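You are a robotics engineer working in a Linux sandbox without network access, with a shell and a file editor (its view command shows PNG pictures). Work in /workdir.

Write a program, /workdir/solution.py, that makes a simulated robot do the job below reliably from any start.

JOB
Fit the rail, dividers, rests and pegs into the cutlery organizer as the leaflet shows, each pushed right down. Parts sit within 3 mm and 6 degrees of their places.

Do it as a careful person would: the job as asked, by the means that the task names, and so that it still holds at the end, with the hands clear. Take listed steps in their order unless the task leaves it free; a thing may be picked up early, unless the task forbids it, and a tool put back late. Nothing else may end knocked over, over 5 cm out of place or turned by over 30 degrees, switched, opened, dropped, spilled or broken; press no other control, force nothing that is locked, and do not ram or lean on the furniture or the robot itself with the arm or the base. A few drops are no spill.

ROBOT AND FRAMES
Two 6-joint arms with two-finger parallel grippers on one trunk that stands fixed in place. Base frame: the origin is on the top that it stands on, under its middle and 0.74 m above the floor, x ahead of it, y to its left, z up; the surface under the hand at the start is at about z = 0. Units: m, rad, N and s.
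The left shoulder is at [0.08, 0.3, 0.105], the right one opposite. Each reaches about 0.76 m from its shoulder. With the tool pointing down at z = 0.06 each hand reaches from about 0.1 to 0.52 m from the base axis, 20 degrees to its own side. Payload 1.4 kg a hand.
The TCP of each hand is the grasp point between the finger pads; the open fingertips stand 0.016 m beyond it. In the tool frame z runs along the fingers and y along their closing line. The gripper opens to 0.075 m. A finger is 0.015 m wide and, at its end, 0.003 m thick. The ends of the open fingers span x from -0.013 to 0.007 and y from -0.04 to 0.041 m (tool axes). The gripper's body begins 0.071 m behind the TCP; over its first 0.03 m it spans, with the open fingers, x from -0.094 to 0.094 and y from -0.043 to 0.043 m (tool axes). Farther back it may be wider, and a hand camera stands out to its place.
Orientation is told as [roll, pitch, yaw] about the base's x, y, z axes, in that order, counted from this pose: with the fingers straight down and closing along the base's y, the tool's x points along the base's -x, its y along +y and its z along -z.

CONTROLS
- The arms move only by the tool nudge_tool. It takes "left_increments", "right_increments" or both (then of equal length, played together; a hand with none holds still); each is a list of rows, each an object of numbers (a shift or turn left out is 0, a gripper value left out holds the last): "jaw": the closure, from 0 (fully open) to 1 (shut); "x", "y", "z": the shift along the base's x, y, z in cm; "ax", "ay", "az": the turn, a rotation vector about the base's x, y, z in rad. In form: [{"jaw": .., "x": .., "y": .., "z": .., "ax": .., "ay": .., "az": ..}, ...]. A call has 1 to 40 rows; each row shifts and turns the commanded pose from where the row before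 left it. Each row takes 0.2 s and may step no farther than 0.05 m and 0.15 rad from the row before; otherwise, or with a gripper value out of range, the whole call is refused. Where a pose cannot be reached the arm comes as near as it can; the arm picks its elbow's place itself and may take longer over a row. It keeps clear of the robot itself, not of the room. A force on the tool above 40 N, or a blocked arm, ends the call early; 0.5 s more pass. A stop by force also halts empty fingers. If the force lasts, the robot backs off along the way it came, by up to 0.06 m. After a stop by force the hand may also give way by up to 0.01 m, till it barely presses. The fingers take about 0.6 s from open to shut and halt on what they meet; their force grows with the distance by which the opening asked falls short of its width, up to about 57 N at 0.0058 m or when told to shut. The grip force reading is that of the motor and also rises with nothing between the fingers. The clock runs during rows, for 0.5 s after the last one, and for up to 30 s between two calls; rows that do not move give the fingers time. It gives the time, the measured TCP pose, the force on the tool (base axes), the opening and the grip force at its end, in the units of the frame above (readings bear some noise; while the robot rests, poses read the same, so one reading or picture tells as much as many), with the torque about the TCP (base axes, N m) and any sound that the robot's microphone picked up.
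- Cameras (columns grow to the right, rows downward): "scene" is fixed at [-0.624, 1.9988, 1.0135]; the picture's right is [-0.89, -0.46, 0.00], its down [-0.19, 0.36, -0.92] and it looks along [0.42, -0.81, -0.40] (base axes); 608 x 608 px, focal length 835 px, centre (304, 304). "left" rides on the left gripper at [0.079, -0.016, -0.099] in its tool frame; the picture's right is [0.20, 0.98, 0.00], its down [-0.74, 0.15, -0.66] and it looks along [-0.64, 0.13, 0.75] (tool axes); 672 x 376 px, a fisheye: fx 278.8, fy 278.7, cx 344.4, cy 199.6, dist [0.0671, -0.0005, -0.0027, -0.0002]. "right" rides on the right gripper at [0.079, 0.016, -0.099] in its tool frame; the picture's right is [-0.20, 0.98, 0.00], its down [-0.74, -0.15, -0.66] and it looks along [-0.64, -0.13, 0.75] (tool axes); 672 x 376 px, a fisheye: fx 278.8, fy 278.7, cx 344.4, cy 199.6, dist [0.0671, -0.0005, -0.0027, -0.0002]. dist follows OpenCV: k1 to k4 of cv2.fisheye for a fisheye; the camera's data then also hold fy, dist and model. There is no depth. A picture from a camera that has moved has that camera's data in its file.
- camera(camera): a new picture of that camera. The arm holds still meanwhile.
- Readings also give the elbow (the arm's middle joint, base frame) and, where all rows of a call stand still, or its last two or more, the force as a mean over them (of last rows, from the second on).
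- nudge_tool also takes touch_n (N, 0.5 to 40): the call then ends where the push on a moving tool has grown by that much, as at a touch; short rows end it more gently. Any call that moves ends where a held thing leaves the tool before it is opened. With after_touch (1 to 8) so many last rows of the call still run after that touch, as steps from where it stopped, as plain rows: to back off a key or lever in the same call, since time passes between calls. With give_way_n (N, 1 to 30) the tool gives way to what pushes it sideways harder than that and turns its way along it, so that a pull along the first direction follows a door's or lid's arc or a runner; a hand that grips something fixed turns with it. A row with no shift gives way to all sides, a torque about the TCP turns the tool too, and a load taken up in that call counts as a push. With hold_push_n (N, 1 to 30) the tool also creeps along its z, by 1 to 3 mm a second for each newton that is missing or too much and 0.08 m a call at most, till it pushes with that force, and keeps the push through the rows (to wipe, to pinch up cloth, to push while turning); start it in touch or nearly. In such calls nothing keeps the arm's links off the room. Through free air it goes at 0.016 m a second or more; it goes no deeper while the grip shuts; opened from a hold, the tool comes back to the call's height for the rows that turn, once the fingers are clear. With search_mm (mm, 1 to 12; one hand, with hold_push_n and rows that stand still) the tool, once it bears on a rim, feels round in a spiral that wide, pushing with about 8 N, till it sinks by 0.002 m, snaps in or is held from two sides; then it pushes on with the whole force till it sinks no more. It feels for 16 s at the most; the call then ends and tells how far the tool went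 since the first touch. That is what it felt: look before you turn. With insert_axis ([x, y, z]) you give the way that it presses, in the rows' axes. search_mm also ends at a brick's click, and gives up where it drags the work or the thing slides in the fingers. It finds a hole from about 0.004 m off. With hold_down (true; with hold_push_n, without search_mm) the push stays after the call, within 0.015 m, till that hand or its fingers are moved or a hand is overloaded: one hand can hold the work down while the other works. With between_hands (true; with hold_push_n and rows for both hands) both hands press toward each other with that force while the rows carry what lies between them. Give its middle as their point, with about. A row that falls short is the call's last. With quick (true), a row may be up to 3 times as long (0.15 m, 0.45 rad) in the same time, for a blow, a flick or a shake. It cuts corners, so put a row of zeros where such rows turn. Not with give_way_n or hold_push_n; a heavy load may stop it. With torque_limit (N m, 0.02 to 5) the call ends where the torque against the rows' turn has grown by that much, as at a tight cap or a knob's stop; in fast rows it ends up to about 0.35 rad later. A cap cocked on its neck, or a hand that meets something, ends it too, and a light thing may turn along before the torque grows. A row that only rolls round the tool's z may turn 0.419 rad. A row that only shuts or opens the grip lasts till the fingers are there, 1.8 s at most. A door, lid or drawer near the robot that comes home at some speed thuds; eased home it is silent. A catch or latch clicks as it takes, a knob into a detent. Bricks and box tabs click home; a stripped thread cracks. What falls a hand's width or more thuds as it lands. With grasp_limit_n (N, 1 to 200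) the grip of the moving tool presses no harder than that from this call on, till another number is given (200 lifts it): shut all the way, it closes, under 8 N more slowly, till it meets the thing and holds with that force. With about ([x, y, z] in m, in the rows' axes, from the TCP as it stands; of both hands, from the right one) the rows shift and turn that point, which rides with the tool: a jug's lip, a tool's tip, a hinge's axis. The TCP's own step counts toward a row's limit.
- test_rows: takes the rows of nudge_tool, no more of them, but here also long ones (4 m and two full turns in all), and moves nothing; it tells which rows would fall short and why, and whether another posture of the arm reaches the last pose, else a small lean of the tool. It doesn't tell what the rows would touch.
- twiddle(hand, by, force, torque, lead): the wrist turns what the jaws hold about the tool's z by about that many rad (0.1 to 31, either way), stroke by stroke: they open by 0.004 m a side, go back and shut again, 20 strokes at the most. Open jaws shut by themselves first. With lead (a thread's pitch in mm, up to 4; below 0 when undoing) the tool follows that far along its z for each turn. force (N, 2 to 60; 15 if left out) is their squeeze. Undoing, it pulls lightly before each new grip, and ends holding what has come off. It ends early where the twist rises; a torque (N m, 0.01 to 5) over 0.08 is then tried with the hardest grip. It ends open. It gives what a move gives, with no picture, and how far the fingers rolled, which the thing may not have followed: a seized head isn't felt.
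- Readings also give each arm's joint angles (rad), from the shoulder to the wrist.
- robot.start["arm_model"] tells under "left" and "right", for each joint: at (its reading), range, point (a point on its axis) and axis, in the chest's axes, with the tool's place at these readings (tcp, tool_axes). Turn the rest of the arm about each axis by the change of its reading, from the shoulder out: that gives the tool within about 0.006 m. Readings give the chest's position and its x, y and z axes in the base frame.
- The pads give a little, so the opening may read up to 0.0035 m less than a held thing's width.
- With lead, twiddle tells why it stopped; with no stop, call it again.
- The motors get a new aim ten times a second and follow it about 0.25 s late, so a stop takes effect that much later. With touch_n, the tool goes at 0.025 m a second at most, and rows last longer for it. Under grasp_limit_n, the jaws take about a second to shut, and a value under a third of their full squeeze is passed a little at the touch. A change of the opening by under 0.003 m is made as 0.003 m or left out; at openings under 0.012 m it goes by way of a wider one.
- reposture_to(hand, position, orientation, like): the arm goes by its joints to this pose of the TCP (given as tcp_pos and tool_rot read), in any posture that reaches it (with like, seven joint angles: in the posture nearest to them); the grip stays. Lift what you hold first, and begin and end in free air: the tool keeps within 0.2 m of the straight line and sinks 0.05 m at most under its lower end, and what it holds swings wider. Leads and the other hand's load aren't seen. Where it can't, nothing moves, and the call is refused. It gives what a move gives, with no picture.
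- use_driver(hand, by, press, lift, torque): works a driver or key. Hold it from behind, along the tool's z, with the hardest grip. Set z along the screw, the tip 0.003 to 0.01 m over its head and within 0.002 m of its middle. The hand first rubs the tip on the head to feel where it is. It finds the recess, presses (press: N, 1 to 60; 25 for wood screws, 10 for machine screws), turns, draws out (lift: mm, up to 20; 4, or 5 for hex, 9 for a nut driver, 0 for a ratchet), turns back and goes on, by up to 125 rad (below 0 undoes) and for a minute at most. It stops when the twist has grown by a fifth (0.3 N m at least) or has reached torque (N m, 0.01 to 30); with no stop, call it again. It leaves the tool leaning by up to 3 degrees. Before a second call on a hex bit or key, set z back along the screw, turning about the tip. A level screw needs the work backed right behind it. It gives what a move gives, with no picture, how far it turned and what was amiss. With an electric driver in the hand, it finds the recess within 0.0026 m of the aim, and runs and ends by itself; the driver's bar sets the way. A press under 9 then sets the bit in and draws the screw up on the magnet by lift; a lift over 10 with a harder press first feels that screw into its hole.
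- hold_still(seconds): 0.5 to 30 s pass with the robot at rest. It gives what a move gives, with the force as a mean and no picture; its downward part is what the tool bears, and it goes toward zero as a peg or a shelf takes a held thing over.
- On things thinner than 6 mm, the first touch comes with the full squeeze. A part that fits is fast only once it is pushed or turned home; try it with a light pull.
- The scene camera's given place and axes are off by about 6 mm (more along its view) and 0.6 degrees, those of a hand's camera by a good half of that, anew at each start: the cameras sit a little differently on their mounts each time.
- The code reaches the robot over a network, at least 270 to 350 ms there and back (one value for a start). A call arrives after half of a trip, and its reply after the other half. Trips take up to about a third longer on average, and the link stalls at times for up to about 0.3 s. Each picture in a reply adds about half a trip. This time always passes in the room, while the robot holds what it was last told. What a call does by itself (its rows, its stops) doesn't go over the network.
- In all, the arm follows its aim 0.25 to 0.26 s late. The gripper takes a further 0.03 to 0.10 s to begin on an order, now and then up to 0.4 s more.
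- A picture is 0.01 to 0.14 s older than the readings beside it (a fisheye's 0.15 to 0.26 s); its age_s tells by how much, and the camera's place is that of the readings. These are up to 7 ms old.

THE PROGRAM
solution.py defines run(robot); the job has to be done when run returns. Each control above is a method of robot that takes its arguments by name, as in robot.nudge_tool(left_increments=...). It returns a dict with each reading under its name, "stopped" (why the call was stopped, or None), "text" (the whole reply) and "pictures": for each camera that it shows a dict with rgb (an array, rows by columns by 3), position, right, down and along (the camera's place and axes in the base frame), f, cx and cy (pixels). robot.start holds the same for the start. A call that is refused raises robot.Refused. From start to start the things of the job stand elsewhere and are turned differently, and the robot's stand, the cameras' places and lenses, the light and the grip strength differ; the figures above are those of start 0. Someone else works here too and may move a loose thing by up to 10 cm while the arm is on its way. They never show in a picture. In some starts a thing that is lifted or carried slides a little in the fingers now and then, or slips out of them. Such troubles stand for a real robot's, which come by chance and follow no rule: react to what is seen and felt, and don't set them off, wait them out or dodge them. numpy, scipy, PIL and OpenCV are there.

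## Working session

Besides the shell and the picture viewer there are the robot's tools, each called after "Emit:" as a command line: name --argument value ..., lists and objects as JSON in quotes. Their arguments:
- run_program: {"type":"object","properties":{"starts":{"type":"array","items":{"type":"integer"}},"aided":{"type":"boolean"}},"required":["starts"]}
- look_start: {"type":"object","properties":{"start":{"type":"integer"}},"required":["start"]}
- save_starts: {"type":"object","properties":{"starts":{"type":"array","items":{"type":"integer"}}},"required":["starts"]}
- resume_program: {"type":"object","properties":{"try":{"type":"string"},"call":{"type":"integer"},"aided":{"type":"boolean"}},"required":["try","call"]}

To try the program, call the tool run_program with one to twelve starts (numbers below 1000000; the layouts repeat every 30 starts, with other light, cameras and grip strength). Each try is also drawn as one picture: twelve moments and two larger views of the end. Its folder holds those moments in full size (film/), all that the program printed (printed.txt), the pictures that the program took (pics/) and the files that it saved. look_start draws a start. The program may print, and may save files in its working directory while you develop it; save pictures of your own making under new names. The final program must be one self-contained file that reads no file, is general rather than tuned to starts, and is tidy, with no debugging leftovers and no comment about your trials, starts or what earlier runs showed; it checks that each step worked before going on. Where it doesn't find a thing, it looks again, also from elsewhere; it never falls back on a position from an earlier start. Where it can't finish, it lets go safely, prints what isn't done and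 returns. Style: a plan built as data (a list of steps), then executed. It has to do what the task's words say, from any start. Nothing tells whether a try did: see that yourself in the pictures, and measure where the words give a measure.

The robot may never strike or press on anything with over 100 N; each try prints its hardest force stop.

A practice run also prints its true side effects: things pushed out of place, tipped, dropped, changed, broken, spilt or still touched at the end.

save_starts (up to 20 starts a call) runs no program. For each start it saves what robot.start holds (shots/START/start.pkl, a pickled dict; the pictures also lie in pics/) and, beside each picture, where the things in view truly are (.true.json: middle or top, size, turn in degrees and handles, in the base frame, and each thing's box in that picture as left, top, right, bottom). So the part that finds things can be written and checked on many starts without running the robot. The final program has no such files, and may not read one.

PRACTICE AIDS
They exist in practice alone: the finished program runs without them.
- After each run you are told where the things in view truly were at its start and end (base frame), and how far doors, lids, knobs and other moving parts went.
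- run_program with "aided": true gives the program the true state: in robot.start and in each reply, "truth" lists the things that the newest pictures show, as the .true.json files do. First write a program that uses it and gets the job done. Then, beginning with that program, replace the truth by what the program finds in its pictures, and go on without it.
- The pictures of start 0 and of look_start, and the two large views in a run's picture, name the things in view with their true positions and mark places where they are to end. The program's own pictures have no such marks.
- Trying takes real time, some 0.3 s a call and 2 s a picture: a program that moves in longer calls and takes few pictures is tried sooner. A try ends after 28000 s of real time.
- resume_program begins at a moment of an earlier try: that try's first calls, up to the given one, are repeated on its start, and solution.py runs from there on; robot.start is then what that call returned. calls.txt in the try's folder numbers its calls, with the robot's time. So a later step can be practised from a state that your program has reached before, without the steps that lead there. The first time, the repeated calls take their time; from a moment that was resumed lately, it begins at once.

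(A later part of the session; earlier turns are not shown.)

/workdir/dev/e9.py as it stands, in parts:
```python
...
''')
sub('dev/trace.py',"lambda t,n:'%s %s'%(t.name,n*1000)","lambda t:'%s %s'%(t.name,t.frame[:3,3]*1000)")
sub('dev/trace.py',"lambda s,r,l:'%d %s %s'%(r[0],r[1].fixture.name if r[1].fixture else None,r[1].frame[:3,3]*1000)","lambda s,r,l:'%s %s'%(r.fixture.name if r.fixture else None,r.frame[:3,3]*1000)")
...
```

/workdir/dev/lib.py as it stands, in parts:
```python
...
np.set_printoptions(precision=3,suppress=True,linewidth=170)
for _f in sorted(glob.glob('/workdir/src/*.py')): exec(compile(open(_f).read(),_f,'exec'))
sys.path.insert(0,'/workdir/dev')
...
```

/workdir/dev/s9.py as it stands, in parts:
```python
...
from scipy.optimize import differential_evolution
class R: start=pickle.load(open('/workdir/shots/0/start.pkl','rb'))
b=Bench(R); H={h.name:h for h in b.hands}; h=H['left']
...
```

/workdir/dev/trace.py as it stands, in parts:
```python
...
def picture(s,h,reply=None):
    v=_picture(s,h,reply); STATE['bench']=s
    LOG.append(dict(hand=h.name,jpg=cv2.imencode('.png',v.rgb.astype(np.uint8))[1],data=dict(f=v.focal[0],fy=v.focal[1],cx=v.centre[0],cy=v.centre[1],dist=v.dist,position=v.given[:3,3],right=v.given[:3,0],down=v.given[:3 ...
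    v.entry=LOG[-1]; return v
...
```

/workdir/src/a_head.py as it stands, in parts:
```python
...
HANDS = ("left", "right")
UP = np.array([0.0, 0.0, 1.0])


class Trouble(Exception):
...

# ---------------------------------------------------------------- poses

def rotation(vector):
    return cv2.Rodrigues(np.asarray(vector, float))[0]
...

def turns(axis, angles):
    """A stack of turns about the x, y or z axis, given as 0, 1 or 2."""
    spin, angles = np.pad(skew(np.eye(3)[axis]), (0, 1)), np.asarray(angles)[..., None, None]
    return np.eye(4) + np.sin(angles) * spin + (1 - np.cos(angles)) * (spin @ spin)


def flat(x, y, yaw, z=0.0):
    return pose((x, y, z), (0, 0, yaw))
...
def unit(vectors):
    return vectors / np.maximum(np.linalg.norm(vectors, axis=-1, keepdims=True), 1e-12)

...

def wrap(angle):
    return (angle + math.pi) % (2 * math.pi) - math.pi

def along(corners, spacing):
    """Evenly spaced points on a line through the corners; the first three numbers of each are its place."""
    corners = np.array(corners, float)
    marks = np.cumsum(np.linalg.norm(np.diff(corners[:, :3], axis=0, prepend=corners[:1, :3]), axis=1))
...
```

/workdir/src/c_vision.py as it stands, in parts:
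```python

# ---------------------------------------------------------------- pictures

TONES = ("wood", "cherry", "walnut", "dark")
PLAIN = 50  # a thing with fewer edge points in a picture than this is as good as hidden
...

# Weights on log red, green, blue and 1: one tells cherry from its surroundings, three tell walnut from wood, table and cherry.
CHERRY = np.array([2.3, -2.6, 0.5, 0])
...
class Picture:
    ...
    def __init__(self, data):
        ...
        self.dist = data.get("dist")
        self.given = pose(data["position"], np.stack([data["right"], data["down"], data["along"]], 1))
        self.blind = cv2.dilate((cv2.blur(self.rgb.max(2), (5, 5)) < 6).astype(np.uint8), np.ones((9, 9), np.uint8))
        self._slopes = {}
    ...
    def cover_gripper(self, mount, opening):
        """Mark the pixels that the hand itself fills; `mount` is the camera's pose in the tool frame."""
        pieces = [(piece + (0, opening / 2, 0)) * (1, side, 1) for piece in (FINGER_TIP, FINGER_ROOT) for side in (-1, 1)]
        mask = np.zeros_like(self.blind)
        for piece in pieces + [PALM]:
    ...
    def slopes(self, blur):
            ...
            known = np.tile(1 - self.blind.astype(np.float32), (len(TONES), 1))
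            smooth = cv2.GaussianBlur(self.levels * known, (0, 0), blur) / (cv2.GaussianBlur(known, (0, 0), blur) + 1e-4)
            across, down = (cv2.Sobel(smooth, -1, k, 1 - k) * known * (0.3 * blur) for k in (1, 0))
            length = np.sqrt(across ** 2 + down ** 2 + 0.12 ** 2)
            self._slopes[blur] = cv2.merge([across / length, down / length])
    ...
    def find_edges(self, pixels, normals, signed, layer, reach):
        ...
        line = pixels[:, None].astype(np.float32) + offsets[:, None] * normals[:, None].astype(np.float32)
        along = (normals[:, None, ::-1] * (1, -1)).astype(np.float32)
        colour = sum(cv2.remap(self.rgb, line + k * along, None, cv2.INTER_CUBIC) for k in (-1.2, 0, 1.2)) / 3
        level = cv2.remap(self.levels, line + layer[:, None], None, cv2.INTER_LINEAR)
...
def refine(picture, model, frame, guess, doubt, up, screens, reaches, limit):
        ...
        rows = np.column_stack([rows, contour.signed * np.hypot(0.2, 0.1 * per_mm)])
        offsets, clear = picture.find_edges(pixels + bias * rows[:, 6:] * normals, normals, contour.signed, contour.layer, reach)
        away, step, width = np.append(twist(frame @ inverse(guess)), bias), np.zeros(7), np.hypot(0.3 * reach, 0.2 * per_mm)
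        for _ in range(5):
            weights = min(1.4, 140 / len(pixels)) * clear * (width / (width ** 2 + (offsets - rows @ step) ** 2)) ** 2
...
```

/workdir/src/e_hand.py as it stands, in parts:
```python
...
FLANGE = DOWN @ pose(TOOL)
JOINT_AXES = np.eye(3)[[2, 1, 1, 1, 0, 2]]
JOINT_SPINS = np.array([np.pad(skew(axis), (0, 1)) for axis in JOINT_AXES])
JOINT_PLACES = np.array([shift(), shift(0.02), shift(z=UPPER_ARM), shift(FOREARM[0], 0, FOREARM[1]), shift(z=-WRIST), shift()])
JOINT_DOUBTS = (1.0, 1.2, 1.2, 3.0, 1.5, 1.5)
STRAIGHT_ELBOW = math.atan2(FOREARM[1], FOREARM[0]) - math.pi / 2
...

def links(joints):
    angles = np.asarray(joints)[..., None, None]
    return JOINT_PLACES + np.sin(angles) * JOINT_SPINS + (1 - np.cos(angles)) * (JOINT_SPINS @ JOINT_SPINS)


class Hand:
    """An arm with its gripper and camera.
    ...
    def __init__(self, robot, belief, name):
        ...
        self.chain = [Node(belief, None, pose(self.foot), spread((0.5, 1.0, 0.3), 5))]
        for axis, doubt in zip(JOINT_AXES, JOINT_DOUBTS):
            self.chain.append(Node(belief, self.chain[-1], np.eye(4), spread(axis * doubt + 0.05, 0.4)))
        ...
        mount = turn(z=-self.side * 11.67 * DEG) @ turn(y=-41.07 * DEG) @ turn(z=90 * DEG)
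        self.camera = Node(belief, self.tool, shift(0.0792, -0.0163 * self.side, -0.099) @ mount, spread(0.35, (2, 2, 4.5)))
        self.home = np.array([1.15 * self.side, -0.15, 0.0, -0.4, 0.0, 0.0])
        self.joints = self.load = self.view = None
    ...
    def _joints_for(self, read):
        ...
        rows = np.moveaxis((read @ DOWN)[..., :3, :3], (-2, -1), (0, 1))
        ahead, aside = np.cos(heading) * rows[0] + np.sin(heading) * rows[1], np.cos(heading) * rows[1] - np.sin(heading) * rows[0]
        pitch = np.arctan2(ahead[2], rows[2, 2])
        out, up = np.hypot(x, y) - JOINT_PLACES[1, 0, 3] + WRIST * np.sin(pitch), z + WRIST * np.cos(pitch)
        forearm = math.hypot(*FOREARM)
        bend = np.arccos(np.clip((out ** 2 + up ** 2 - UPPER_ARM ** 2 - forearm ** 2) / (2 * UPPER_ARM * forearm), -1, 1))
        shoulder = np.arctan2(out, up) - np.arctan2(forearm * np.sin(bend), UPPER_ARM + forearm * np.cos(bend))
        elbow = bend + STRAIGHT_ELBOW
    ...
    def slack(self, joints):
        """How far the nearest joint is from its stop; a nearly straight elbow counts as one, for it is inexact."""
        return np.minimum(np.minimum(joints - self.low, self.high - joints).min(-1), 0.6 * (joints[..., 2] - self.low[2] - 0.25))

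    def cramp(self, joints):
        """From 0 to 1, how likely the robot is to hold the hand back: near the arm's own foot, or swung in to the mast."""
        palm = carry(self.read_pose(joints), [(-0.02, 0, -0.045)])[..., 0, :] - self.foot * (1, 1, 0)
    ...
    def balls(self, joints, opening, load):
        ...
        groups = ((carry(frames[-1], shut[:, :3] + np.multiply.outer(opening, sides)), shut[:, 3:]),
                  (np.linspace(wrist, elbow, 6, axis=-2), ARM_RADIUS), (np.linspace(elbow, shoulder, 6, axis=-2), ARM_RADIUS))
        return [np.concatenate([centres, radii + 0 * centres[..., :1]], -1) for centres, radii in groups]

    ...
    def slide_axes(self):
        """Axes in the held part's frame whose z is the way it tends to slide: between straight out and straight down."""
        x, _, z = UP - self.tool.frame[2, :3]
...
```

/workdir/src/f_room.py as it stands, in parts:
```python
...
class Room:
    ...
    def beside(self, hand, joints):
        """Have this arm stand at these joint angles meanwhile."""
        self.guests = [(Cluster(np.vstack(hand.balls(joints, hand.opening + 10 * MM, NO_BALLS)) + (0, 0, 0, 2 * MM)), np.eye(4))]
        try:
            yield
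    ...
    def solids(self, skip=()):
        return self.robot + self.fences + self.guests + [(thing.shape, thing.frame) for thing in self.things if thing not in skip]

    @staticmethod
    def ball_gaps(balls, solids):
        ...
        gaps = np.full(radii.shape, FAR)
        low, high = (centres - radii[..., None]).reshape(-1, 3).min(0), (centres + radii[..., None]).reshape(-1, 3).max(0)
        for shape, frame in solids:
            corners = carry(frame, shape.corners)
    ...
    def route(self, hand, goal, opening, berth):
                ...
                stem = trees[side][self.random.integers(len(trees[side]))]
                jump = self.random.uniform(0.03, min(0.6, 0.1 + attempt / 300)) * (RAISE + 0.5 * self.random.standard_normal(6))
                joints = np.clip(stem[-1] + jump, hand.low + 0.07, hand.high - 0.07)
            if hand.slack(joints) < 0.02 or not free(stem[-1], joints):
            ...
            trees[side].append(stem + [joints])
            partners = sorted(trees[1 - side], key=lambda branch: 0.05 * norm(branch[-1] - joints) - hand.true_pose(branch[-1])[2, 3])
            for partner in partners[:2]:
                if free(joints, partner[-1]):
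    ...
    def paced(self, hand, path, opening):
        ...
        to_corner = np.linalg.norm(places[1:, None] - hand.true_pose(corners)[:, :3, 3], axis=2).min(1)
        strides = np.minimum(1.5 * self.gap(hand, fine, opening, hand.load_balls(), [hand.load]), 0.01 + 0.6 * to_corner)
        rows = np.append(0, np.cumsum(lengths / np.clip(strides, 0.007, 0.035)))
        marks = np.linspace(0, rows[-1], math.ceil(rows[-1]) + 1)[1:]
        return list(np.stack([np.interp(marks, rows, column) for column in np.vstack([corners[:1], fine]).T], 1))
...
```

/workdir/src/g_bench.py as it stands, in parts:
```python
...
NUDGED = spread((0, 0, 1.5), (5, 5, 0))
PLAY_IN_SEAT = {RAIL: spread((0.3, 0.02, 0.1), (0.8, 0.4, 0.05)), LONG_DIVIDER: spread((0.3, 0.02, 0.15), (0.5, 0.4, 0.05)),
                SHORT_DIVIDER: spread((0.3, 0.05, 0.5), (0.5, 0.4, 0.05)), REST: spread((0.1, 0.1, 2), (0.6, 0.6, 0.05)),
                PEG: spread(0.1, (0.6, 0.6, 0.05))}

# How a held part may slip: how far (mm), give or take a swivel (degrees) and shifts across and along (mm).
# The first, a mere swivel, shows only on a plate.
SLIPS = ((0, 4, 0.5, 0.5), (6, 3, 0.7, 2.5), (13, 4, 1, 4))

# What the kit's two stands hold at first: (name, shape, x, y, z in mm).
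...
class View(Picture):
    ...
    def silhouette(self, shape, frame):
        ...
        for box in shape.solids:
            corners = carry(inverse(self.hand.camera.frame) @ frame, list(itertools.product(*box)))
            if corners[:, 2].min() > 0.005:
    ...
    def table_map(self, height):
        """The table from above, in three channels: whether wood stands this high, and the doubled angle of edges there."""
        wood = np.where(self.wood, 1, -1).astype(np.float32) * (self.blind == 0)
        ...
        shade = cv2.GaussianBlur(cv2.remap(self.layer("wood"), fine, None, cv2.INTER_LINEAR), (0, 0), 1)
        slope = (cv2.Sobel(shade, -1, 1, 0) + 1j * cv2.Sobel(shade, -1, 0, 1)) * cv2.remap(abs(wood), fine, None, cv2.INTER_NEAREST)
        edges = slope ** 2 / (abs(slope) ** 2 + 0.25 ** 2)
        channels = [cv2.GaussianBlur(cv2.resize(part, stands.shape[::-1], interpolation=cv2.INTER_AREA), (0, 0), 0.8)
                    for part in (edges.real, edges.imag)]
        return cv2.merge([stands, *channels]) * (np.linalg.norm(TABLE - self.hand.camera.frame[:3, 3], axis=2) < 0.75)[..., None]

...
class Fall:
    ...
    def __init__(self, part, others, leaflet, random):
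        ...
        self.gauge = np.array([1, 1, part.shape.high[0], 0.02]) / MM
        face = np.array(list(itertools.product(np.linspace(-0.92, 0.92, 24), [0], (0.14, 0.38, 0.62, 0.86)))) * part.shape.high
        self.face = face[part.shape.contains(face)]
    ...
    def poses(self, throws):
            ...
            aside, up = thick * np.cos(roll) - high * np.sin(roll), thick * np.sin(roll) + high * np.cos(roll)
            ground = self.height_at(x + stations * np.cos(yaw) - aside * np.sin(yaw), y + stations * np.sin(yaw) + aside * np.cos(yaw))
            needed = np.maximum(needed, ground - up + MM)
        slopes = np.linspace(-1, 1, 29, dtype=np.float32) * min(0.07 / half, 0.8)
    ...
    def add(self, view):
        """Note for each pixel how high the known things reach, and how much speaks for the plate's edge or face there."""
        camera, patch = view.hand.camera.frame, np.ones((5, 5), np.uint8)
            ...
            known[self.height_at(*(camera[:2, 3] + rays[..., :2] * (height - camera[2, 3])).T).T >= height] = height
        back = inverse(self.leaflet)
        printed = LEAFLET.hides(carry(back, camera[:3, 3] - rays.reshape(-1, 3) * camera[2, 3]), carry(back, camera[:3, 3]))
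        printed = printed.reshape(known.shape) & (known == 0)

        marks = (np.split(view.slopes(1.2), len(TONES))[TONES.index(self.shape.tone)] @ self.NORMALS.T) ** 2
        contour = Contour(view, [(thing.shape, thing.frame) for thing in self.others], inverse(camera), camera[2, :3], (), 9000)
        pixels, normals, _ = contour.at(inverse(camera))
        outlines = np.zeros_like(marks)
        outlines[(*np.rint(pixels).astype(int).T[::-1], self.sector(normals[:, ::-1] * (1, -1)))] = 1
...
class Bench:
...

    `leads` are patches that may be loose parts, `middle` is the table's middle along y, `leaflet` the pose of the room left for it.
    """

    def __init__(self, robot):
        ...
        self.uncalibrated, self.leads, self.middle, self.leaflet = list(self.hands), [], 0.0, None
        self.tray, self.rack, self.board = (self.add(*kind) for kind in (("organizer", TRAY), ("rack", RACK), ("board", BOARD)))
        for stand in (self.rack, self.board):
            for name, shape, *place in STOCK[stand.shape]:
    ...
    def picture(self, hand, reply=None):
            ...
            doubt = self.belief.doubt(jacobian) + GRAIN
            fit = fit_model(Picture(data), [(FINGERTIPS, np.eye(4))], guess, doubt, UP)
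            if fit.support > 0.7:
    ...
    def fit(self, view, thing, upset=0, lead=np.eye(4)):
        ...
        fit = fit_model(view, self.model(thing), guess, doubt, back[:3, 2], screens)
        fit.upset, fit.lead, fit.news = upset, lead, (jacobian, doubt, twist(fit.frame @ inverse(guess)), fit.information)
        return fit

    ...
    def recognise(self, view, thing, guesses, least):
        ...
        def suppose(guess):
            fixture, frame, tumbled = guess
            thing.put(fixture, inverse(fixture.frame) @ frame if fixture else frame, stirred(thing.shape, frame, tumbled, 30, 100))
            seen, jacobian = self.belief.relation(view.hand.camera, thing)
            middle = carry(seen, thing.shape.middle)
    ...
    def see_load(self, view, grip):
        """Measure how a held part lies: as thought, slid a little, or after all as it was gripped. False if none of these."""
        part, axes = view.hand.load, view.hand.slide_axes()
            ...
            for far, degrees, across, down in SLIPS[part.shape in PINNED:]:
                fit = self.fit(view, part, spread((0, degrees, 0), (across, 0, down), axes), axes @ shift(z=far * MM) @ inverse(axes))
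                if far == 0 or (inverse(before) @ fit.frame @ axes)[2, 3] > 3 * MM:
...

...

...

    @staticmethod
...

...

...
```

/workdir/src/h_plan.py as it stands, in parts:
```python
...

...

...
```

```bash
cd /workdir && rm -rf src_032 && cp -r src src_032 && cd dev && cat > /tmp/e4.py <<'EOF'
from ed import *
import re,glob
A,B,C,D,E,F,G,H,I=['src/'+n for n in 'a_head.py b_shapes.py c_vision.py d_belief.py e_hand.py f_room.py g_bench.py h_plan.py i_job.py'.split()]
# ---- head
span(A,'def wrap(','def along(','''def norms(vectors):
    return np.linalg.norm(vectors, axis=-1)


def grid(*values):
    """All points whose numbers are taken from these lists, one from each."""
    return np.array(list(itertools.product(*values)))


''')
span(A,'def turns(','def flat(','''def turns(axis, angles):
    """A stack of turns about x, y or z, given as 0, 1 or 2: one axis for all, or one for each of the last angles."""
    spin, angles = SPINS[axis], np.asarray(angles)[..., None, None]
    return np.eye(4) + np.sin(angles) * spin + (1 - np.cos(angles)) * (spin @ spin)


''')
sub(A,'''UP = np.array([0.0, 0.0, 1.0])
''','''UP = np.array([0.0, 0.0, 1.0])
SPINS = np.array([np.pad(np.cross(np.eye(3), axis), (0, 1)) for axis in np.eye(3)])
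''')
sub(A,'''    """Evenly spaced points on a line through the corners; the first three numbers of each are its place."""
''','''    """Evenly spaced points on a line through the corners; the first three numbers of each are its place."""
''')
sub(A,'''

# ---------------------------------------------------------------- poses''','''

# ---------------------------------------------------------------- poses''')
sub(B,'\n# ---------------------------------------------------------------- shapes','\n\n# ---------------------------------------------------------------- shapes')
sub(C,'\n# ---------------------------------------------------------------- pictures','\n\n# ---------------------------------------------------------------- pictures')
sub(D,'\n# ---------------------------------------------------------------- what','\n\n# ---------------------------------------------------------------- what')
# ---- shapes
sub(B,'np.array(list(itertools.product(*zip(self.low, self.high)))), (self','grid(*zip(self.low, self.high)), (self')
sub(B,'''        places = np.concatenate([np.linspace(a, b, 20, endpoint=False) + (b - a) / 40 for a, b in zip(corners, corners[1:])])
''','''        places = np.concatenate([np.linspace(a, b, 41)[1::2] for a, b in zip(corners, corners[1:])])
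''')
sub(B,'''    return Shape(boxes, tone=tone, balls=along([(3 - end, 0, 41, 3), (3 - end, 0, 3, 3), (end - 3, 0, 3, 3), (end - 3, 0, 41, 3)], 7))
''','''    border = [(3 - end, 0, 41, 3), (3 - end, 0, 3, 3), (end - 3, 0, 3, 3), (end - 3, 0, 41, 3)]
    return Shape(boxes, tone=tone, balls=along(border, 7))
''')
sub(B,'''(70, 90)) for piece in between(-80''','''(70, 90))
                for piece in between(-80''')
# ---- vision
sub(C,'''# Weights on log red, green, blue and 1: one tells cherry from its surroundings, three tell walnut from wood, table and cherry.''',
'''# Weights on log red, green, blue and 1. One tells cherry from its surroundings,
# three tell walnut from pale wood, from the table and from cherry.''')
sub(C,'''        self.given = pose(data["position"], np.stack([data["right"], data["down"], data["along"]], 1))
''','')
sub(C,'''(1, side, 1) for piece in (FINGER_TIP''','''(1, side, 1)
                  for piece in (FINGER_TIP''')
sub(C,'''            smooth = cv2.GaussianBlur(self.levels * known, (0, 0), blur) / (cv2.GaussianBlur(known, (0, 0), blur) + 1e-4)
''','''            smooth = cv2.GaussianBlur(self.levels * known, (0, 0), blur)
            smooth /= cv2.GaussianBlur(known, (0, 0), blur) + 1e-4
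''')
sub(C,'''        offsets, clear = picture.find_edges(pixels + bias * rows[:, 6:] * normals, normals, contour.signed, contour.layer, reach)
        away, step, width = np.append(twist(frame @ inverse(guess)), bias), np.zeros(7), np.hypot(0.3 * reach, 0.2 * per_mm)
''','''        pixels = pixels + bias * rows[:, 6:] * normals
        offsets, clear = picture.find_edges(pixels, normals, contour.signed, contour.layer, reach)
        away, step = np.append(twist(frame @ inverse(guess)), bias), np.zeros(7)
        width = np.hypot(0.3 * reach, 0.2 * per_mm)
''')
sub(C,'''        along = (normals[:, None, ::-1] * (1, -1)).astype(np.float32)
        colour = sum(cv2.remap(self.rgb, line + k * along,''','''        sideways = (normals[:, None, ::-1] * (1, -1)).astype(np.float32)
        colour = sum(cv2.remap(self.rgb, line + k * sideways,''')
# ---- hand
span(E,'JOINT_AXES =','JOINT_DOUBTS','''JOINT_AXES = [2, 1, 1, 1, 0, 2]
JOINT_PLACES = np.array([shift(), shift(0.02), shift(z=UPPER_ARM), shift(FOREARM[0], 0, FOREARM[1]),
                         shift(z=-WRIST), shift()])
''')
span(E,'def links(','class Hand','''def links(joints):
    return JOINT_PLACES @ turns(JOINT_AXES, joints)


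''')
sub(E,'zip(JOINT_AXES, JOINT_DOUBTS)','zip(np.eye(3)[JOINT_AXES], JOINT_DOUBTS)')
sub(E,'''        self.camera = Node(belief, self.tool, shift(0.0792, -0.0163 * self.side, -0.099) @ mount, spread(0.35, (2, 2, 4.5)))
''','''        mount = shift(0.0792, -0.0163 * self.side, -0.099) @ mount
        self.camera = Node(belief, self.tool, mount, spread(0.35, (2, 2, 4.5)))
''')
sub(E,'''        ahead, aside = np.cos(heading) * rows[0] + np.sin(heading) * rows[1], np.cos(heading) * rows[1] - np.sin(heading) * rows[0]
''','''        ahead = np.cos(heading) * rows[0] + np.sin(heading) * rows[1]
        aside = np.cos(heading) * rows[1] - np.sin(heading) * rows[0]
''')
sub(E,'''        bend = np.arccos(np.clip((out ** 2 + up ** 2 - UPPER_ARM ** 2 - forearm ** 2) / (2 * UPPER_ARM * forearm), -1, 1))
''','''        stretch = (out ** 2 + up ** 2 - UPPER_ARM ** 2 - forearm ** 2) / (2 * UPPER_ARM * forearm)
        bend = np.arccos(np.clip(stretch, -1, 1))
''')
sub(E,'''        return np.minimum(np.minimum(joints - self.low, self.high - joints).min(-1), 0.6 * (joints[..., 2] - self.low[2] - 0.25))
''','''        to_stop = np.minimum(joints - self.low, self.high - joints).min(-1)
        return np.minimum(to_stop, 0.6 * (joints[..., 2] - self.low[2] - 0.25))
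''')
sub(E,'''how likely the robot is to hold the hand back: near the arm's own foot, or swung in to the mast."""''','''how likely the robot is to hold the hand back: near the arm's foot, or swung in to the mast."""''')
sub(E,'''                  (np.linspace(wrist, elbow, 6, axis=-2), ARM_RADIUS), (np.linspace(elbow''','''                  (np.linspace(wrist, elbow, 6, axis=-2), ARM_RADIUS),
                  (np.linspace(elbow''')
sub(E,'''"""Axes in the held part's frame whose z is the way it tends to slide: between straight out and straight down."""''','''"""Axes in the held part's frame whose z is the way it tends to slide: between straight out and down."""''')
# ---- room
sub(F,'''        self.guests = [(Cluster(np.vstack(hand.balls(joints, hand.opening + 10 * MM, NO_BALLS)) + (0, 0, 0, 2 * MM)), np.eye(4))]
''','''        balls = np.vstack(hand.balls(joints, hand.opening + 10 * MM, NO_BALLS))
        self.guests = [(Cluster(balls + (0, 0, 0, 2 * MM)), np.eye(4))]
''')
sub(F,'''        return self.robot + self.fences + self.guests + [(thing.shape, thing.frame) for thing in self.things if thing not in skip]
''','''        things = [(thing.shape, thing.frame) for thing in self.things if thing not in skip]
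        return self.robot + self.fences + self.guests + things
''')
sub(F,'''        low, high = (centres - radii[..., None]).reshape(-1, 3).min(0), (centres + radii[..., None]).reshape(-1, 3).max(0)
''','''        low, high = (centres - balls[..., 3:]).reshape(-1, 3).min(0), (centres + balls[..., 3:]).reshape(-1, 3).max(0)
''')
sub(F,'''                jump = self.random.uniform(0.03, min(0.6, 0.1 + attempt / 300)) * (RAISE + 0.5 * self.random.standard_normal(6))
''','''                size = self.random.uniform(0.03, min(0.6, 0.1 + attempt / 300))
                jump = size * (RAISE + 0.5 * self.random.standard_normal(6))
''')
sub(F,'''sorted(trees[1 - side], key=lambda''','''sorted(trees[1 - side],
                              key=lambda''')
sub(F,'''        strides = np.minimum(1.5 * self.gap(hand, fine, opening, hand.load_balls(), [hand.load]), 0.01 + 0.6 * to_corner)
        rows = np.append(0, np.cumsum(lengths / np.clip(strides, 0.007, 0.035)))
''','''        gaps = self.gap(hand, fine, opening, hand.load_balls(), [hand.load])
        rows = np.append(0, np.cumsum(lengths / np.clip(np.minimum(1.5 * gaps, 0.01 + 0.6 * to_corner), 0.007, 0.035)))
''')
# ---- bench
span(G,'PLAY_IN_SEAT =','\n# How a held','''PLAY_IN_SEAT = {
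    RAIL: spread((0.3, 0.02, 0.1), (0.8, 0.4, 0.05)),
    LONG_DIVIDER: spread((0.3, 0.02, 0.15), (0.5, 0.4, 0.05)),
    SHORT_DIVIDER: spread((0.3, 0.05, 0.5), (0.5, 0.4, 0.05)),
    REST: spread((0.1, 0.1, 2), (0.6, 0.6, 0.05)),
    PEG: spread(0.1, (0.6, 0.6, 0.05)),
}
''')
sub(G,'''"""The table from above, in three channels: whether wood stands this high, and the doubled angle of edges there."""''','''"""The table from above: whether wood stands this high, and in two channels the doubled angle of its edges."""''')
sub(G,'''        slope = (cv2.Sobel(shade, -1, 1, 0) + 1j * cv2.Sobel(shade, -1, 0, 1)) * cv2.remap(abs(wood), fine, None, cv2.INTER_NEAREST)
''','''        slope = cv2.Sobel(shade, -1, 1, 0) + 1j * cv2.Sobel(shade, -1, 0, 1)
        slope *= cv2.remap(abs(wood), fine, None, cv2.INTER_NEAREST)
''')
sub(G,'''np.array(list(itertools.product(np.linspace(-0.92, 0.92, 24), [0], (0.14, 0.38, 0.62, 0.86))))''','''grid(np.linspace(-0.92, 0.92, 24), [0], (0.14, 0.38, 0.62, 0.86))''')
sub(G,'list(itertools.product(*box))','grid(*box)',5)
sub(G,'''            ground = self.height_at(x + stations * np.cos(yaw) - aside * np.sin(yaw), y + stations''','''            ground = self.height_at(x + stations * np.cos(yaw) - aside * np.sin(yaw),
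                                    y + stations''')
sub(G,'''how high the known things reach, and how much speaks for the plate's edge or face there."""''','''how high the known things reach, and how much speaks for the plate's edge or face."""''')
sub(G,'''        back = inverse(self.leaflet)
        printed = LEAFLET.hides(carry(back, camera[:3, 3] - rays.reshape(-1, 3) * camera[2, 3]), carry(back, camera[:3, 3]))
''','''        back, floor = inverse(self.leaflet), camera[:3, 3] - rays.reshape(-1, 3) * camera[2, 3]
        printed = LEAFLET.hides(carry(back, floor), carry(back, camera[:3, 3]))
''')
sub(G,'''        contour = Contour(view, [(thing.shape, thing.frame) for thing in self.others], inverse(camera), camera[2, :3], (), 9000)
        pixels, normals, _ = contour.at(inverse(camera))
''','''        model = [(thing.shape, thing.frame) for thing in self.others]
        pixels, normals, _ = Contour(view, model, inverse(camera), camera[2, :3], (), 9000).at(inverse(camera))
''')
sub(G,'''    `leads` are patches that may be loose parts, `middle` is the table's middle along y, `leaflet` the pose of the room left for it.
''','''    `leads` are patches that may be loose parts, `middle` is the table's middle along y,
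    and `leaflet` is the pose of the room that is left for the leaflet.
''')
sub(G,'''        self.tray, self.rack, self.board = (self.add(*kind) for kind in (("organizer", TRAY), ("rack", RACK), ("board", BOARD)))
''','''        self.tray, self.rack, self.board = self.add("organizer", TRAY), self.add("rack", RACK), self.add("board", BOARD)
''')
sub(G,'''        fit.upset, fit.lead, fit.news = upset, lead, (jacobian, doubt, twist(fit.frame @ inverse(guess)), fit.information)
''','''        fit.upset, fit.lead = upset, lead
        fit.news = jacobian, doubt, twist(fit.frame @ inverse(guess)), fit.information
''')
sub(G,'''            thing.put(fixture, inverse(fixture.frame) @ frame if fixture else frame, stirred(thing.shape, frame, tumbled, 30, 100))
''','''            local = inverse(fixture.frame) @ frame if fixture else frame
            thing.put(fixture, local, stirred(thing.shape, frame, tumbled, 30, 100))
''')
sub(G,'''"""Measure how a held part lies: as thought, slid a little, or after all as it was gripped. False if none of these."""''','''"""Measure how a held part lies: as thought, slid a little, or after all as gripped. False if none of these."""''')
sub(G,'''                fit = self.fit(view, part, spread((0, degrees, 0), (across, 0, down), axes), axes @ shift(z=far * MM) @ inverse(axes))
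''','''                slip = axes @ shift(z=far * MM) @ inverse(axes)
                fit = self.fit(view, part, spread((0, degrees, 0), (across, 0, down), axes), slip)
''')
sub(G,'''                rivals.append(self.fit(view, part, spread((0, 1, 0), (0.7, 0, 0.7), axes), inverse(grip.tool @ part.own)))
        return self.accept(part, max((fit for fit in rivals if fit.beats(still)), key=lambda fit: fit.merit, default=still), 0.45)
''','''                unslip = inverse(grip.tool @ part.own)
                rivals.append(self.fit(view, part, spread((0, 1, 0), (0.7, 0, 0.7), axes), unslip))
        best = max((fit for fit in rivals if fit.beats(still)), key=lambda fit: fit.merit, default=still)
        return self.accept(part, best, 0.45)
''')
sub(G,'''        self.choose(view, part, suppose, [turn(y=k * 12 * DEG) @ shift(z=5 * MM) @ inverse(grip.tool) for k in range(-6, 7)], 0.65)
''','''        swivels = turns(1, np.arange(-72, 73, 12) * DEG)
        self.choose(view, part, suppose, swivels @ shift(z=5 * MM) @ inverse(grip.tool), 0.65)
''')
sub(G,'''"""Take a picture from where a camera best shows the points from about this distance, along a line unlike these."""''','''"""Take the picture that best shows the points from about this distance, along a line unlike these."""''')
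sub(G,'''            toll = 0.03 * np.linalg.norm(joints - hand.aim, axis=1) + 0.15 * (hand.load is not None) + hand.cramp(joints) + 0.6 * sameness
''','''            toll = 0.03 * norms(joints - hand.aim) + 0.15 * bool(hand.load) + hand.cramp(joints) + 0.6 * sameness
''')
sub(G,'''        np.add.at(edges, tuple(np.rint(places[top, 1::-1] / CELL + half).astype(int).T), -(ways[top, 0] + 1j * ways[top, 1]) ** 2)
''','''        cells = np.rint(places[top, 1::-1] / CELL + half).astype(int)
        np.add.at(edges, tuple(cells.T), -(ways[top, 0] + 1j * ways[top, 1]) ** 2)
''')
sub(G,'''np.array([(0.3 + a, y + b, 0) for a in (-0.15, 0, 0.15) for b in (-0.2, 0, 0.2)]), 0.42''','''grid((-0.15, 0, 0.15), (-0.2, 0, 0.2), [0]) + (0.3, y, 0), 0.42''')
sub(G,'''            if attitude[2, 2] > 0.99 and any(norm((back @ sunk)[:2, 3] - hole[:2]) < 12 * MM for hole in fixture.shape.holes):
''','''            if attitude[2, 2] > 0.99 and (norms(fixture.shape.holes[:, :2] - (back @ sunk)[:2, 3]) < 12 * MM).any():
''')
sub(G,'''            weights *= 1 - 0.995 * np.minimum(2.5 * self.sights(view, view.hand.camera.frame[None], unseen, 0.28, self.screens())[0], 1)
''','''            shown, = self.sights(view, view.hand.camera.frame[None], unseen, 0.28, self.screens())
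            weights *= 1 - 0.995 * np.minimum(2.5 * shown, 1)
''')
sub(G,'''            known = self.recognise(view, part, [guess for mask in close for guess in self.likely_poses(view, part.shape, mask)], 0.55)
''','''            guesses = [guess for mask in close for guess in self.likely_poses(view, part.shape, mask)]
            known = self.recognise(view, part, guesses, 0.55)
''')
sub(G,'''            part.put(*((self.tray, local) if in_tray else (None, frame)), spread((5, 2, 2), (4, 2.5, 2.5), pose(part.shape.middle)))
''','''            doubt = spread((5, 2, 2), (4, 2.5, 2.5), pose(part.shape.middle))
            part.put(self.tray if in_tray else None, local if in_tray else frame, doubt)
''')
# ---- plan
sub(H,'''    return [Grip(shift(z=22 * MM) @ turn(x=face * DEG) @ tool_at(x, 14, math.pi * (x < 0), tilt), 44 * MM, (tilt / 0.2) ** 2)
            for x in (-70, -45, -16, 23, 45, 70) if abs(x) < length / 2 and all(abs(x - notch) > 9 for notch in notches)
            for face in (-90, 90) for tilt''','''    faces = [shift(z=22 * MM) @ turn(x=angle * DEG) for angle in (-90, 90)]
    return [Grip(face @ tool_at(x, 14, math.pi * (x < 0), tilt), 44 * MM, (tilt / 0.2) ** 2)
            for x in (-70, -45, -16, 23, 45, 70) if abs(x) < length / 2 and all(abs(x - notch) > 9 for notch in notches)
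            for face in faces for tilt''')
sub(H,'''EDGE_GRIPS = {RAIL: edge_grips(368, SLOTS), LONG_DIVIDER: edge_grips(248, [RAIL_Y]), SHORT_DIVIDER: edge_grips(73, [-25.5])}
''','''EDGE_GRIPS = {
    RAIL: edge_grips(368, SLOTS),
    LONG_DIVIDER: edge_grips(248, [RAIL_Y]),
    SHORT_DIVIDER: edge_grips(73, [-25.5]),
}
''')
sub(H,'''        tools = np.array([place.frame for place in places])[:, None, None] @ part.shape.turns @ np.array([[grip.tool] for grip in grips])
''','''        frames = np.array([place.frame for place in places])
        tools = frames[:, None, None] @ part.shape.turns @ np.array([[grip.tool] for grip in grips])
''')
sub(H,'''np.array([abs(place.frame[2, :3]).max() < 0.99 for place in places])''','''abs(frames[:, 2, :3]).max(1) < 0.99''')
sub(H,'''                cost = (0.1 / slack[good]) ** 2 + (7 * MM / (np.maximum(gap, 0) + 2 * MM)) ** 2 + 3 * np.maximum(-gap, 0) / MM
                cost += (low[good, 2, 1] / 0.1) ** 2 + 2 * LEG_COST * hand.cramp(joints[:, good]).max(0)
''','''                cost = (0.1 / slack[good]) ** 2 + (low[good, 2, 1] / 0.1) ** 2
                cost += (7 * MM / (np.maximum(gap, 0) + 2 * MM)) ** 2 + 3 * np.maximum(-gap, 0) / MM
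                cost += 2 * LEG_COST * hand.cramp(joints[:, good]).max(0)
''')
sub(H,'''                result[:, k, wanted[k]] = self.efforts(hand, part, places, list(itertools.compress(grips, wanted[k]))).min(2)
''','''                chosen = list(itertools.compress(grips, wanted[k]))
                result[:, k, wanted[k]] = self.efforts(hand, part, places, chosen).min(2)
''')
sub(H,'''            return gap > (8 if place.fixture else 18) * MM and (abs(balls[:, 1] - self.bench.middle) < TABLE_REACH).all()
''','''            on_table = (abs(balls[:, 1] - self.bench.middle) < TABLE_REACH).all()
            return on_table and gap > (8 if place.fixture else 18) * MM
''')
sub(H,'''        spots = itertools.product((0.11, 0.16, 0.23, 0.3, 0.37), np.arange(-0.56, 0.57, 0.07), np.arange(0, 360, 45) * DEG)
        return self.free(part, [Place(part.shape, None, flat(x, self.bench.middle + y, yaw) @ attitude) for x, y, yaw in spots])
''','''        across = self.bench.middle + np.arange(-0.56, 0.57, 0.07)
        spots = grid((0.11, 0.16, 0.23, 0.3, 0.37), across, np.arange(0, 360, 45) * DEG)
        return self.free(part, [Place(part.shape, None, flat(*spot) @ attitude) for spot in spots])
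''')
sub(H,'''flat(x, y, yaw, z)) for x, y, _, z in BOARD''','''flat(x, y, yaw, z))
                                       for x, y, _, z in BOARD''')
sub(H,'''            places += self.table_spots(part, min(ATTITUDES[shape], key=lambda attitude: norm(attitude[2, :3] - part.frame[2, :3])))
''','''            nearest = min(ATTITUDES[shape], key=lambda attitude: norm(attitude[2, :3] - part.frame[2, :3]))
            places += self.table_spots(part, nearest)
''')
sub(H,'''2 * norm(place.frame[:2, 3] - part.frame[:2, 3]) + (place''','''2 * norm((place.frame - part.frame)[:2, 3]) + (place''')
sub(H,'''with up to so many legs; its cost is infinite if there is none."""''','''with up to so many legs; with no way, its cost is infinite."""''')
span(H,'''        return min((Leg(effort''','''    def meeting''','''        efforts = np.array([self.efforts(hand, part, [places[ORIGIN]], grips).ravel() for hand in self.room.hands])
        costs = efforts + [grip.cost for grip in grips]
        side, number = np.unravel_index(costs.argmin(), costs.shape)
        return Leg(costs.min(), part, self.room.hands[side], grips[number], places, np.array([0, LEG_COST]), HANDOVERS)

''')
sub(H,'''        *middles, yaws, rolls = self.bench.random.uniform((0.2, -0.15, 0.1, -math.pi, -0.4), (0.42, 0.15, 0.24, math.pi, 0.4), (3000, 5)).T
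''','''        *middles, yaws, rolls = self.bench.random.uniform(MEETING_LOW, MEETING_HIGH, (3000, 5)).T
''')
sub(H,'''HANDOVERS = 3
''','''HANDOVERS = 3
MEETING_LOW, MEETING_HIGH = (0.2, -0.15, 0.1, -math.pi, -0.4), (0.42, 0.15, 0.24, math.pi, 0.4)  # x, y, z, yaw, roll
''')
sub(H,'''            options.append((Leg(costs.min(), part, taker, grips[costs.argmin()], places, np.array([0, np.inf]), back), joints[k]))
''','''            taking = Leg(costs.min(), part, taker, grips[costs.argmin()], places, np.array([0, np.inf]), back)
            options.append((taking, joints[k]))
''')
# ---- job
sub(I,'''"""Lower the part step by step from over a gate; if it meets something, gives its offsets and the ends that did."""''','''"""Lower the part in steps from over a gate; if it meets something, give its offsets and the ends that did."""''')
sub(I,'''if thing.shape is step.shape and thing not in self.fitted.values()]''','''
                 if thing.shape is step.shape and thing not in self.fitted.values()]''')
sub(I,'self.bench.things \n','self.bench.things\n')
sub(I,'''                view = self.bench.look(np.array([carry(part.frame, part.shape.high * UP) for part in doubtful.values()]), 0.22,
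                                       skip=doubtful.values())
''','''                tops = np.array([carry(part.frame, part.shape.high * UP) for part in doubtful.values()])
                view = self.bench.look(tops, 0.22, skip=doubtful.values())
''')
# np.linalg.norm(x, axis=last) -> norms(x)
def fix(s):
    out='';i=0
    while True:
        j=s.find('np.linalg.norm(',i)
        if j<0: return out+s[i:]
        k=j+15;d=1
        while d: d+={'(':1,')':-1}.get(s[k],0); k+=1
        inner=s[j+15:k-1]; m=re.search(r', axis=(1|2|-1)$',inner)
        out+=s[i:j]+('norms(%s)'%inner[:m.start()] if m and inner!='vectors, axis=-1' else s[j:k]); i=k
        if m: print(m.group(1),inner[:70])
for f in sorted(glob.glob('/workdir/src/*.py')):
    s=open(f).read(); open(f,'w').write(fix(s))
sub('dev/trace.py',",position=v.given[:3,3],right=v.given[:3,0],down=v.given[:3,1],along=v.given[:3,2]","")
EOF
PYTHONPATH=. python3 /tmp/e4.py; cd ..; for f in src/*.py; do awk -v f=$(basename $f) 'length>120{print f":"NR": "$0}' $f; done
```

```text
-1 vectors, axis=-1
1 np.diff(corners[:, :3], axis=0, prepend=corners[:1, :3]), axis=1
-1 points - np.clip(points, self.low, self.high), axis=-1
-1 offset, axis=-1
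2 colour[:, span:] - colour[:, :-span], axis=2
2 colour[:, span:] + colour[:, :-span], axis=2
1 picture.project(points + steps @ frame[:3, :3].T) - pixels, axis=1
1 rows[:, 3:], axis=1
-1 palm - np.clip(palm, (0, -0.03, 0), (0, 0.03, 0.046)), axis=-1
2 np.diff(carry(hand.true_pose(np.linspace(a, b, 5)), probes), axis=0), 
2 hand.true_pose(steps)[:, None, :3, 3] - end_poses[:, :3, 3], axis=2
1 np.diff(places, axis=0), axis=1
2 places[1:, None] - hand.true_pose(corners)[:, :3, 3], axis=2
2 TABLE - self.hand.camera.frame[:3, 3], axis=2
2 steps, axis=2
-1 local, axis=-1
1 toward, axis=1
1 np.vstack(corners), axis=1
1 unseen - near, axis=1
1 carry(frame, part.shape.corners) - points, axis=1
1 offsets, axis=1
1 offsets[:, :2], axis=1
```

```bash
cd /workdir/dev && ls ../shots | head -40 | tr '\n' ' '; echo; cat > eq.py <<'EOF'
import sys,glob,pickle,json,numpy as np,cv2,hashlib
def world(d):
    g={}
    for f in sorted(glob.glob(f'/workdir/{d}/*.py')): exec(compile(open(f).read(),f,'exec'),g)
    return g
class Stop(Exception): pass
def probe(g):
    out=[]; N=type('N',(),{})
    L=pickle.load(open('/workdir/runs/029_start72/log.pkl','rb'))
    class R: start=pickle.load(open('/workdir/shots/0/start.pkl','rb'))
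    job=g['Job'](R); b=job.bench; e=L[30]
    for n,f in e['things'][15:]: b.add('rest',g['REST'])
    for t,(n,f) in zip(b.things,e['things']): t.put(None,f,g['SNUG'])
    h=[h for h in b.hands if h.name==e['hand']][0]; h.joints=h.aim=e['joints']; h.opening=e['opening']
    for node,l in zip(h.chain[1:],g['links'](h.joints)): node.local=l
    h.tool.error=np.linalg.inv(h.tool.frame)@e['cam']@np.linalg.inv(h.camera.own)
    v=h.view=g['View'](h,dict(e['data'],rgb=cv2.imdecode(e['jpg'],1)))
    f=b.fit(v,b.tray,g['NUDGED']); out+=[f.frame,f.support,f.information]
    out+=[b.footprint(v,b.tray)[0],b.footprint(v,b.tray)[1],h.camera.own,g['FINGERTIPS'].parts[0],g['RAIL'].balls,g['TRAY'].corners]
    P=job.planner; J=np.random.default_rng(0).uniform(-1,1,(50,6)); out+=[h.read_pose(J),h.solve(h.true_pose(J)),h.slack(J),h.cramp(J),b.room.gap(h,J,0.02)]
    peg=[t for t in b.things if t.shape is g['PEG']][0]; leg=P.first_leg(peg,job.seat(g['PLAN'][9]),2); out+=[leg.cost,leg.to_go,leg.grip.tool]
    sd=[t for t in b.things if t.shape is g['SHORT_DIVIDER']][0]; leg=P.first_leg(sd,job.seat(g['PLAN'][4]),2); out+=[leg.cost,leg.to_go,leg.grip.tool]
    leg=P.pickup(sd,job.seat(g['PLAN'][4])); out+=[leg.cost,leg.grip.tool,np.array([x.tool for x in g['EDGE_GRIPS'][g['RAIL']]])]
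    for px in ((300,200),(400,100),(200,150)): out+=[b.set_down(v,np.array(px,float),g['REST'],g['ATTITUDES'][g['REST']][0])[1]]
    path=b.room.route(h,h.home,0.02,0.015); out+=[np.array(path),np.array(b.room.paced(h,path,0.02))]
    F=g['Fall'](sd,[t for t in b.things if t is not sd],g['shift'](0.5),np.random.default_rng(0)); F.add(v); out+=list(F.guess())
    return out
a,b=probe(world('src_032')),probe(world('src'))
print([bool(np.allclose(x,y,rtol=1e-3,atol=1e-6)) for x,y in zip(a,b)])
EOF
python3 eq.py; python3 p2.py 0 4 2>&1 | cut -c1-200
```

```text
0 1 10 11 12 13 14 15 16 17 18 19 2 20 21 22 23 24 25 26 27 28 29 3 4 5 6 7 8 9 
[True, True, True, True, True, True, True, True, True, True, True, True, True, True, True, True, True, True, True, True, True, True, True, True, True, True, True, True, True, True]
0 rail at [0.23 0.71]: left cost 8 x70 (1s) | meet cost 21 at [ 0.32 -0.11  0.15] yaw -148 roll 2 x14 slack 0.36 (0s) route 3 2 gap 25
0 long divider at [0.37 0.78]: left cost 24 x-70 (2s) | meet cost 25 at [ 0.31 -0.14  0.13] yaw 12 roll 5 x0 slack 0.48 (1s) route 3 1 gap 25
0 short divider at [0.13 0.46]: left cost 14 x23 (2s) | meet cost 22 at [ 0.27 -0.13  0.15] yaw -178 roll 7 x-14 slack 0.40 (0s) route 3 1 gap 8
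0 short divider at [0.39 0.69]: left cost 19 x-16 (2s) | meet cost 25 at [ 0.35 -0.07  0.11] yaw 23 roll 9 x14 slack 0.38 (0s) route 3 1 gap 3
4 rail at [ 0.14 -0.64]: right cost 8 x45 (2s) | meet cost 21 at [0.24 0.07 0.11] yaw -27 roll 5 x-27 slack 0.32 (0s) route 3 1 gap 25
4 long divider at [ 0.14 -0.64]: right cost 8 x-45 (2s) | meet cost 22 at [ 0.36 -0.03  0.12] yaw 167 roll 1 x58 slack 0.40 (1s) route 3 1 gap 25
4 short divider at [0.28 0.38]: left cost 8 x-16 (3s) | meet cost 5 at [ 0.4  -0.01  0.1 ] yaw -156 roll 3 x0 slack 0.43 (0s) route 3 1 gap 2
4 short divider at [ 0.14 -0.69]: right cost 9 x23 (3s) | meet cost 11 at [0.31 0.07 0.11] yaw 31 roll 18 x-14 slack 0.22 (0s) route 3 2 gap 16
```

```bash
cd /workdir && dev/mk.sh && rm -rf src_033 && cp -r src src_033 && ls runs/032_start10 && head -c 600 runs/032_start10/calls.txt && grep -c . runs/032_start10/printed.txt
```

```text
2242 solution.py
calls.txt
end.pkl
falls.pkl
film
film.png
log.pkl
moves.pkl
pics
printed.txt
solution.py
trace.txt
1 4.7 s nudge_tool
2 9.1 s nudge_tool
3 15.0 s nudge_tool
4 15.3 s camera
5 25.0 s nudge_tool
6 31.0 s nudge_tool
7 31.3 s camera
8 38.4 s nudge_tool
9 38.7 s camera
10 47.3 s nudge_tool
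11 47.6 s camera
12 58.1 s nudge_tool
13 63.2 s nudge_tool
14 63.5 s camera
15 69.1 s nudge_tool
16 69.5 s camera
17 76.6 s nudge_tool
18 81.6 s nudge_tool
19 81.9 s camera
20 89.0 s nudge_tool
21 94.8 s nudge_tool
22 95.1 s camera
23 105.0 s nudge_tool
24 105.4 s camera
25 114.1 s nudge_tool
26 114.4 s camera
27 121.1 s nudge_tool
28 125.7 s nudge_tool
29 126.0 s camera
30 132.6 s nudge_tool
31 132.9 s camera10
```

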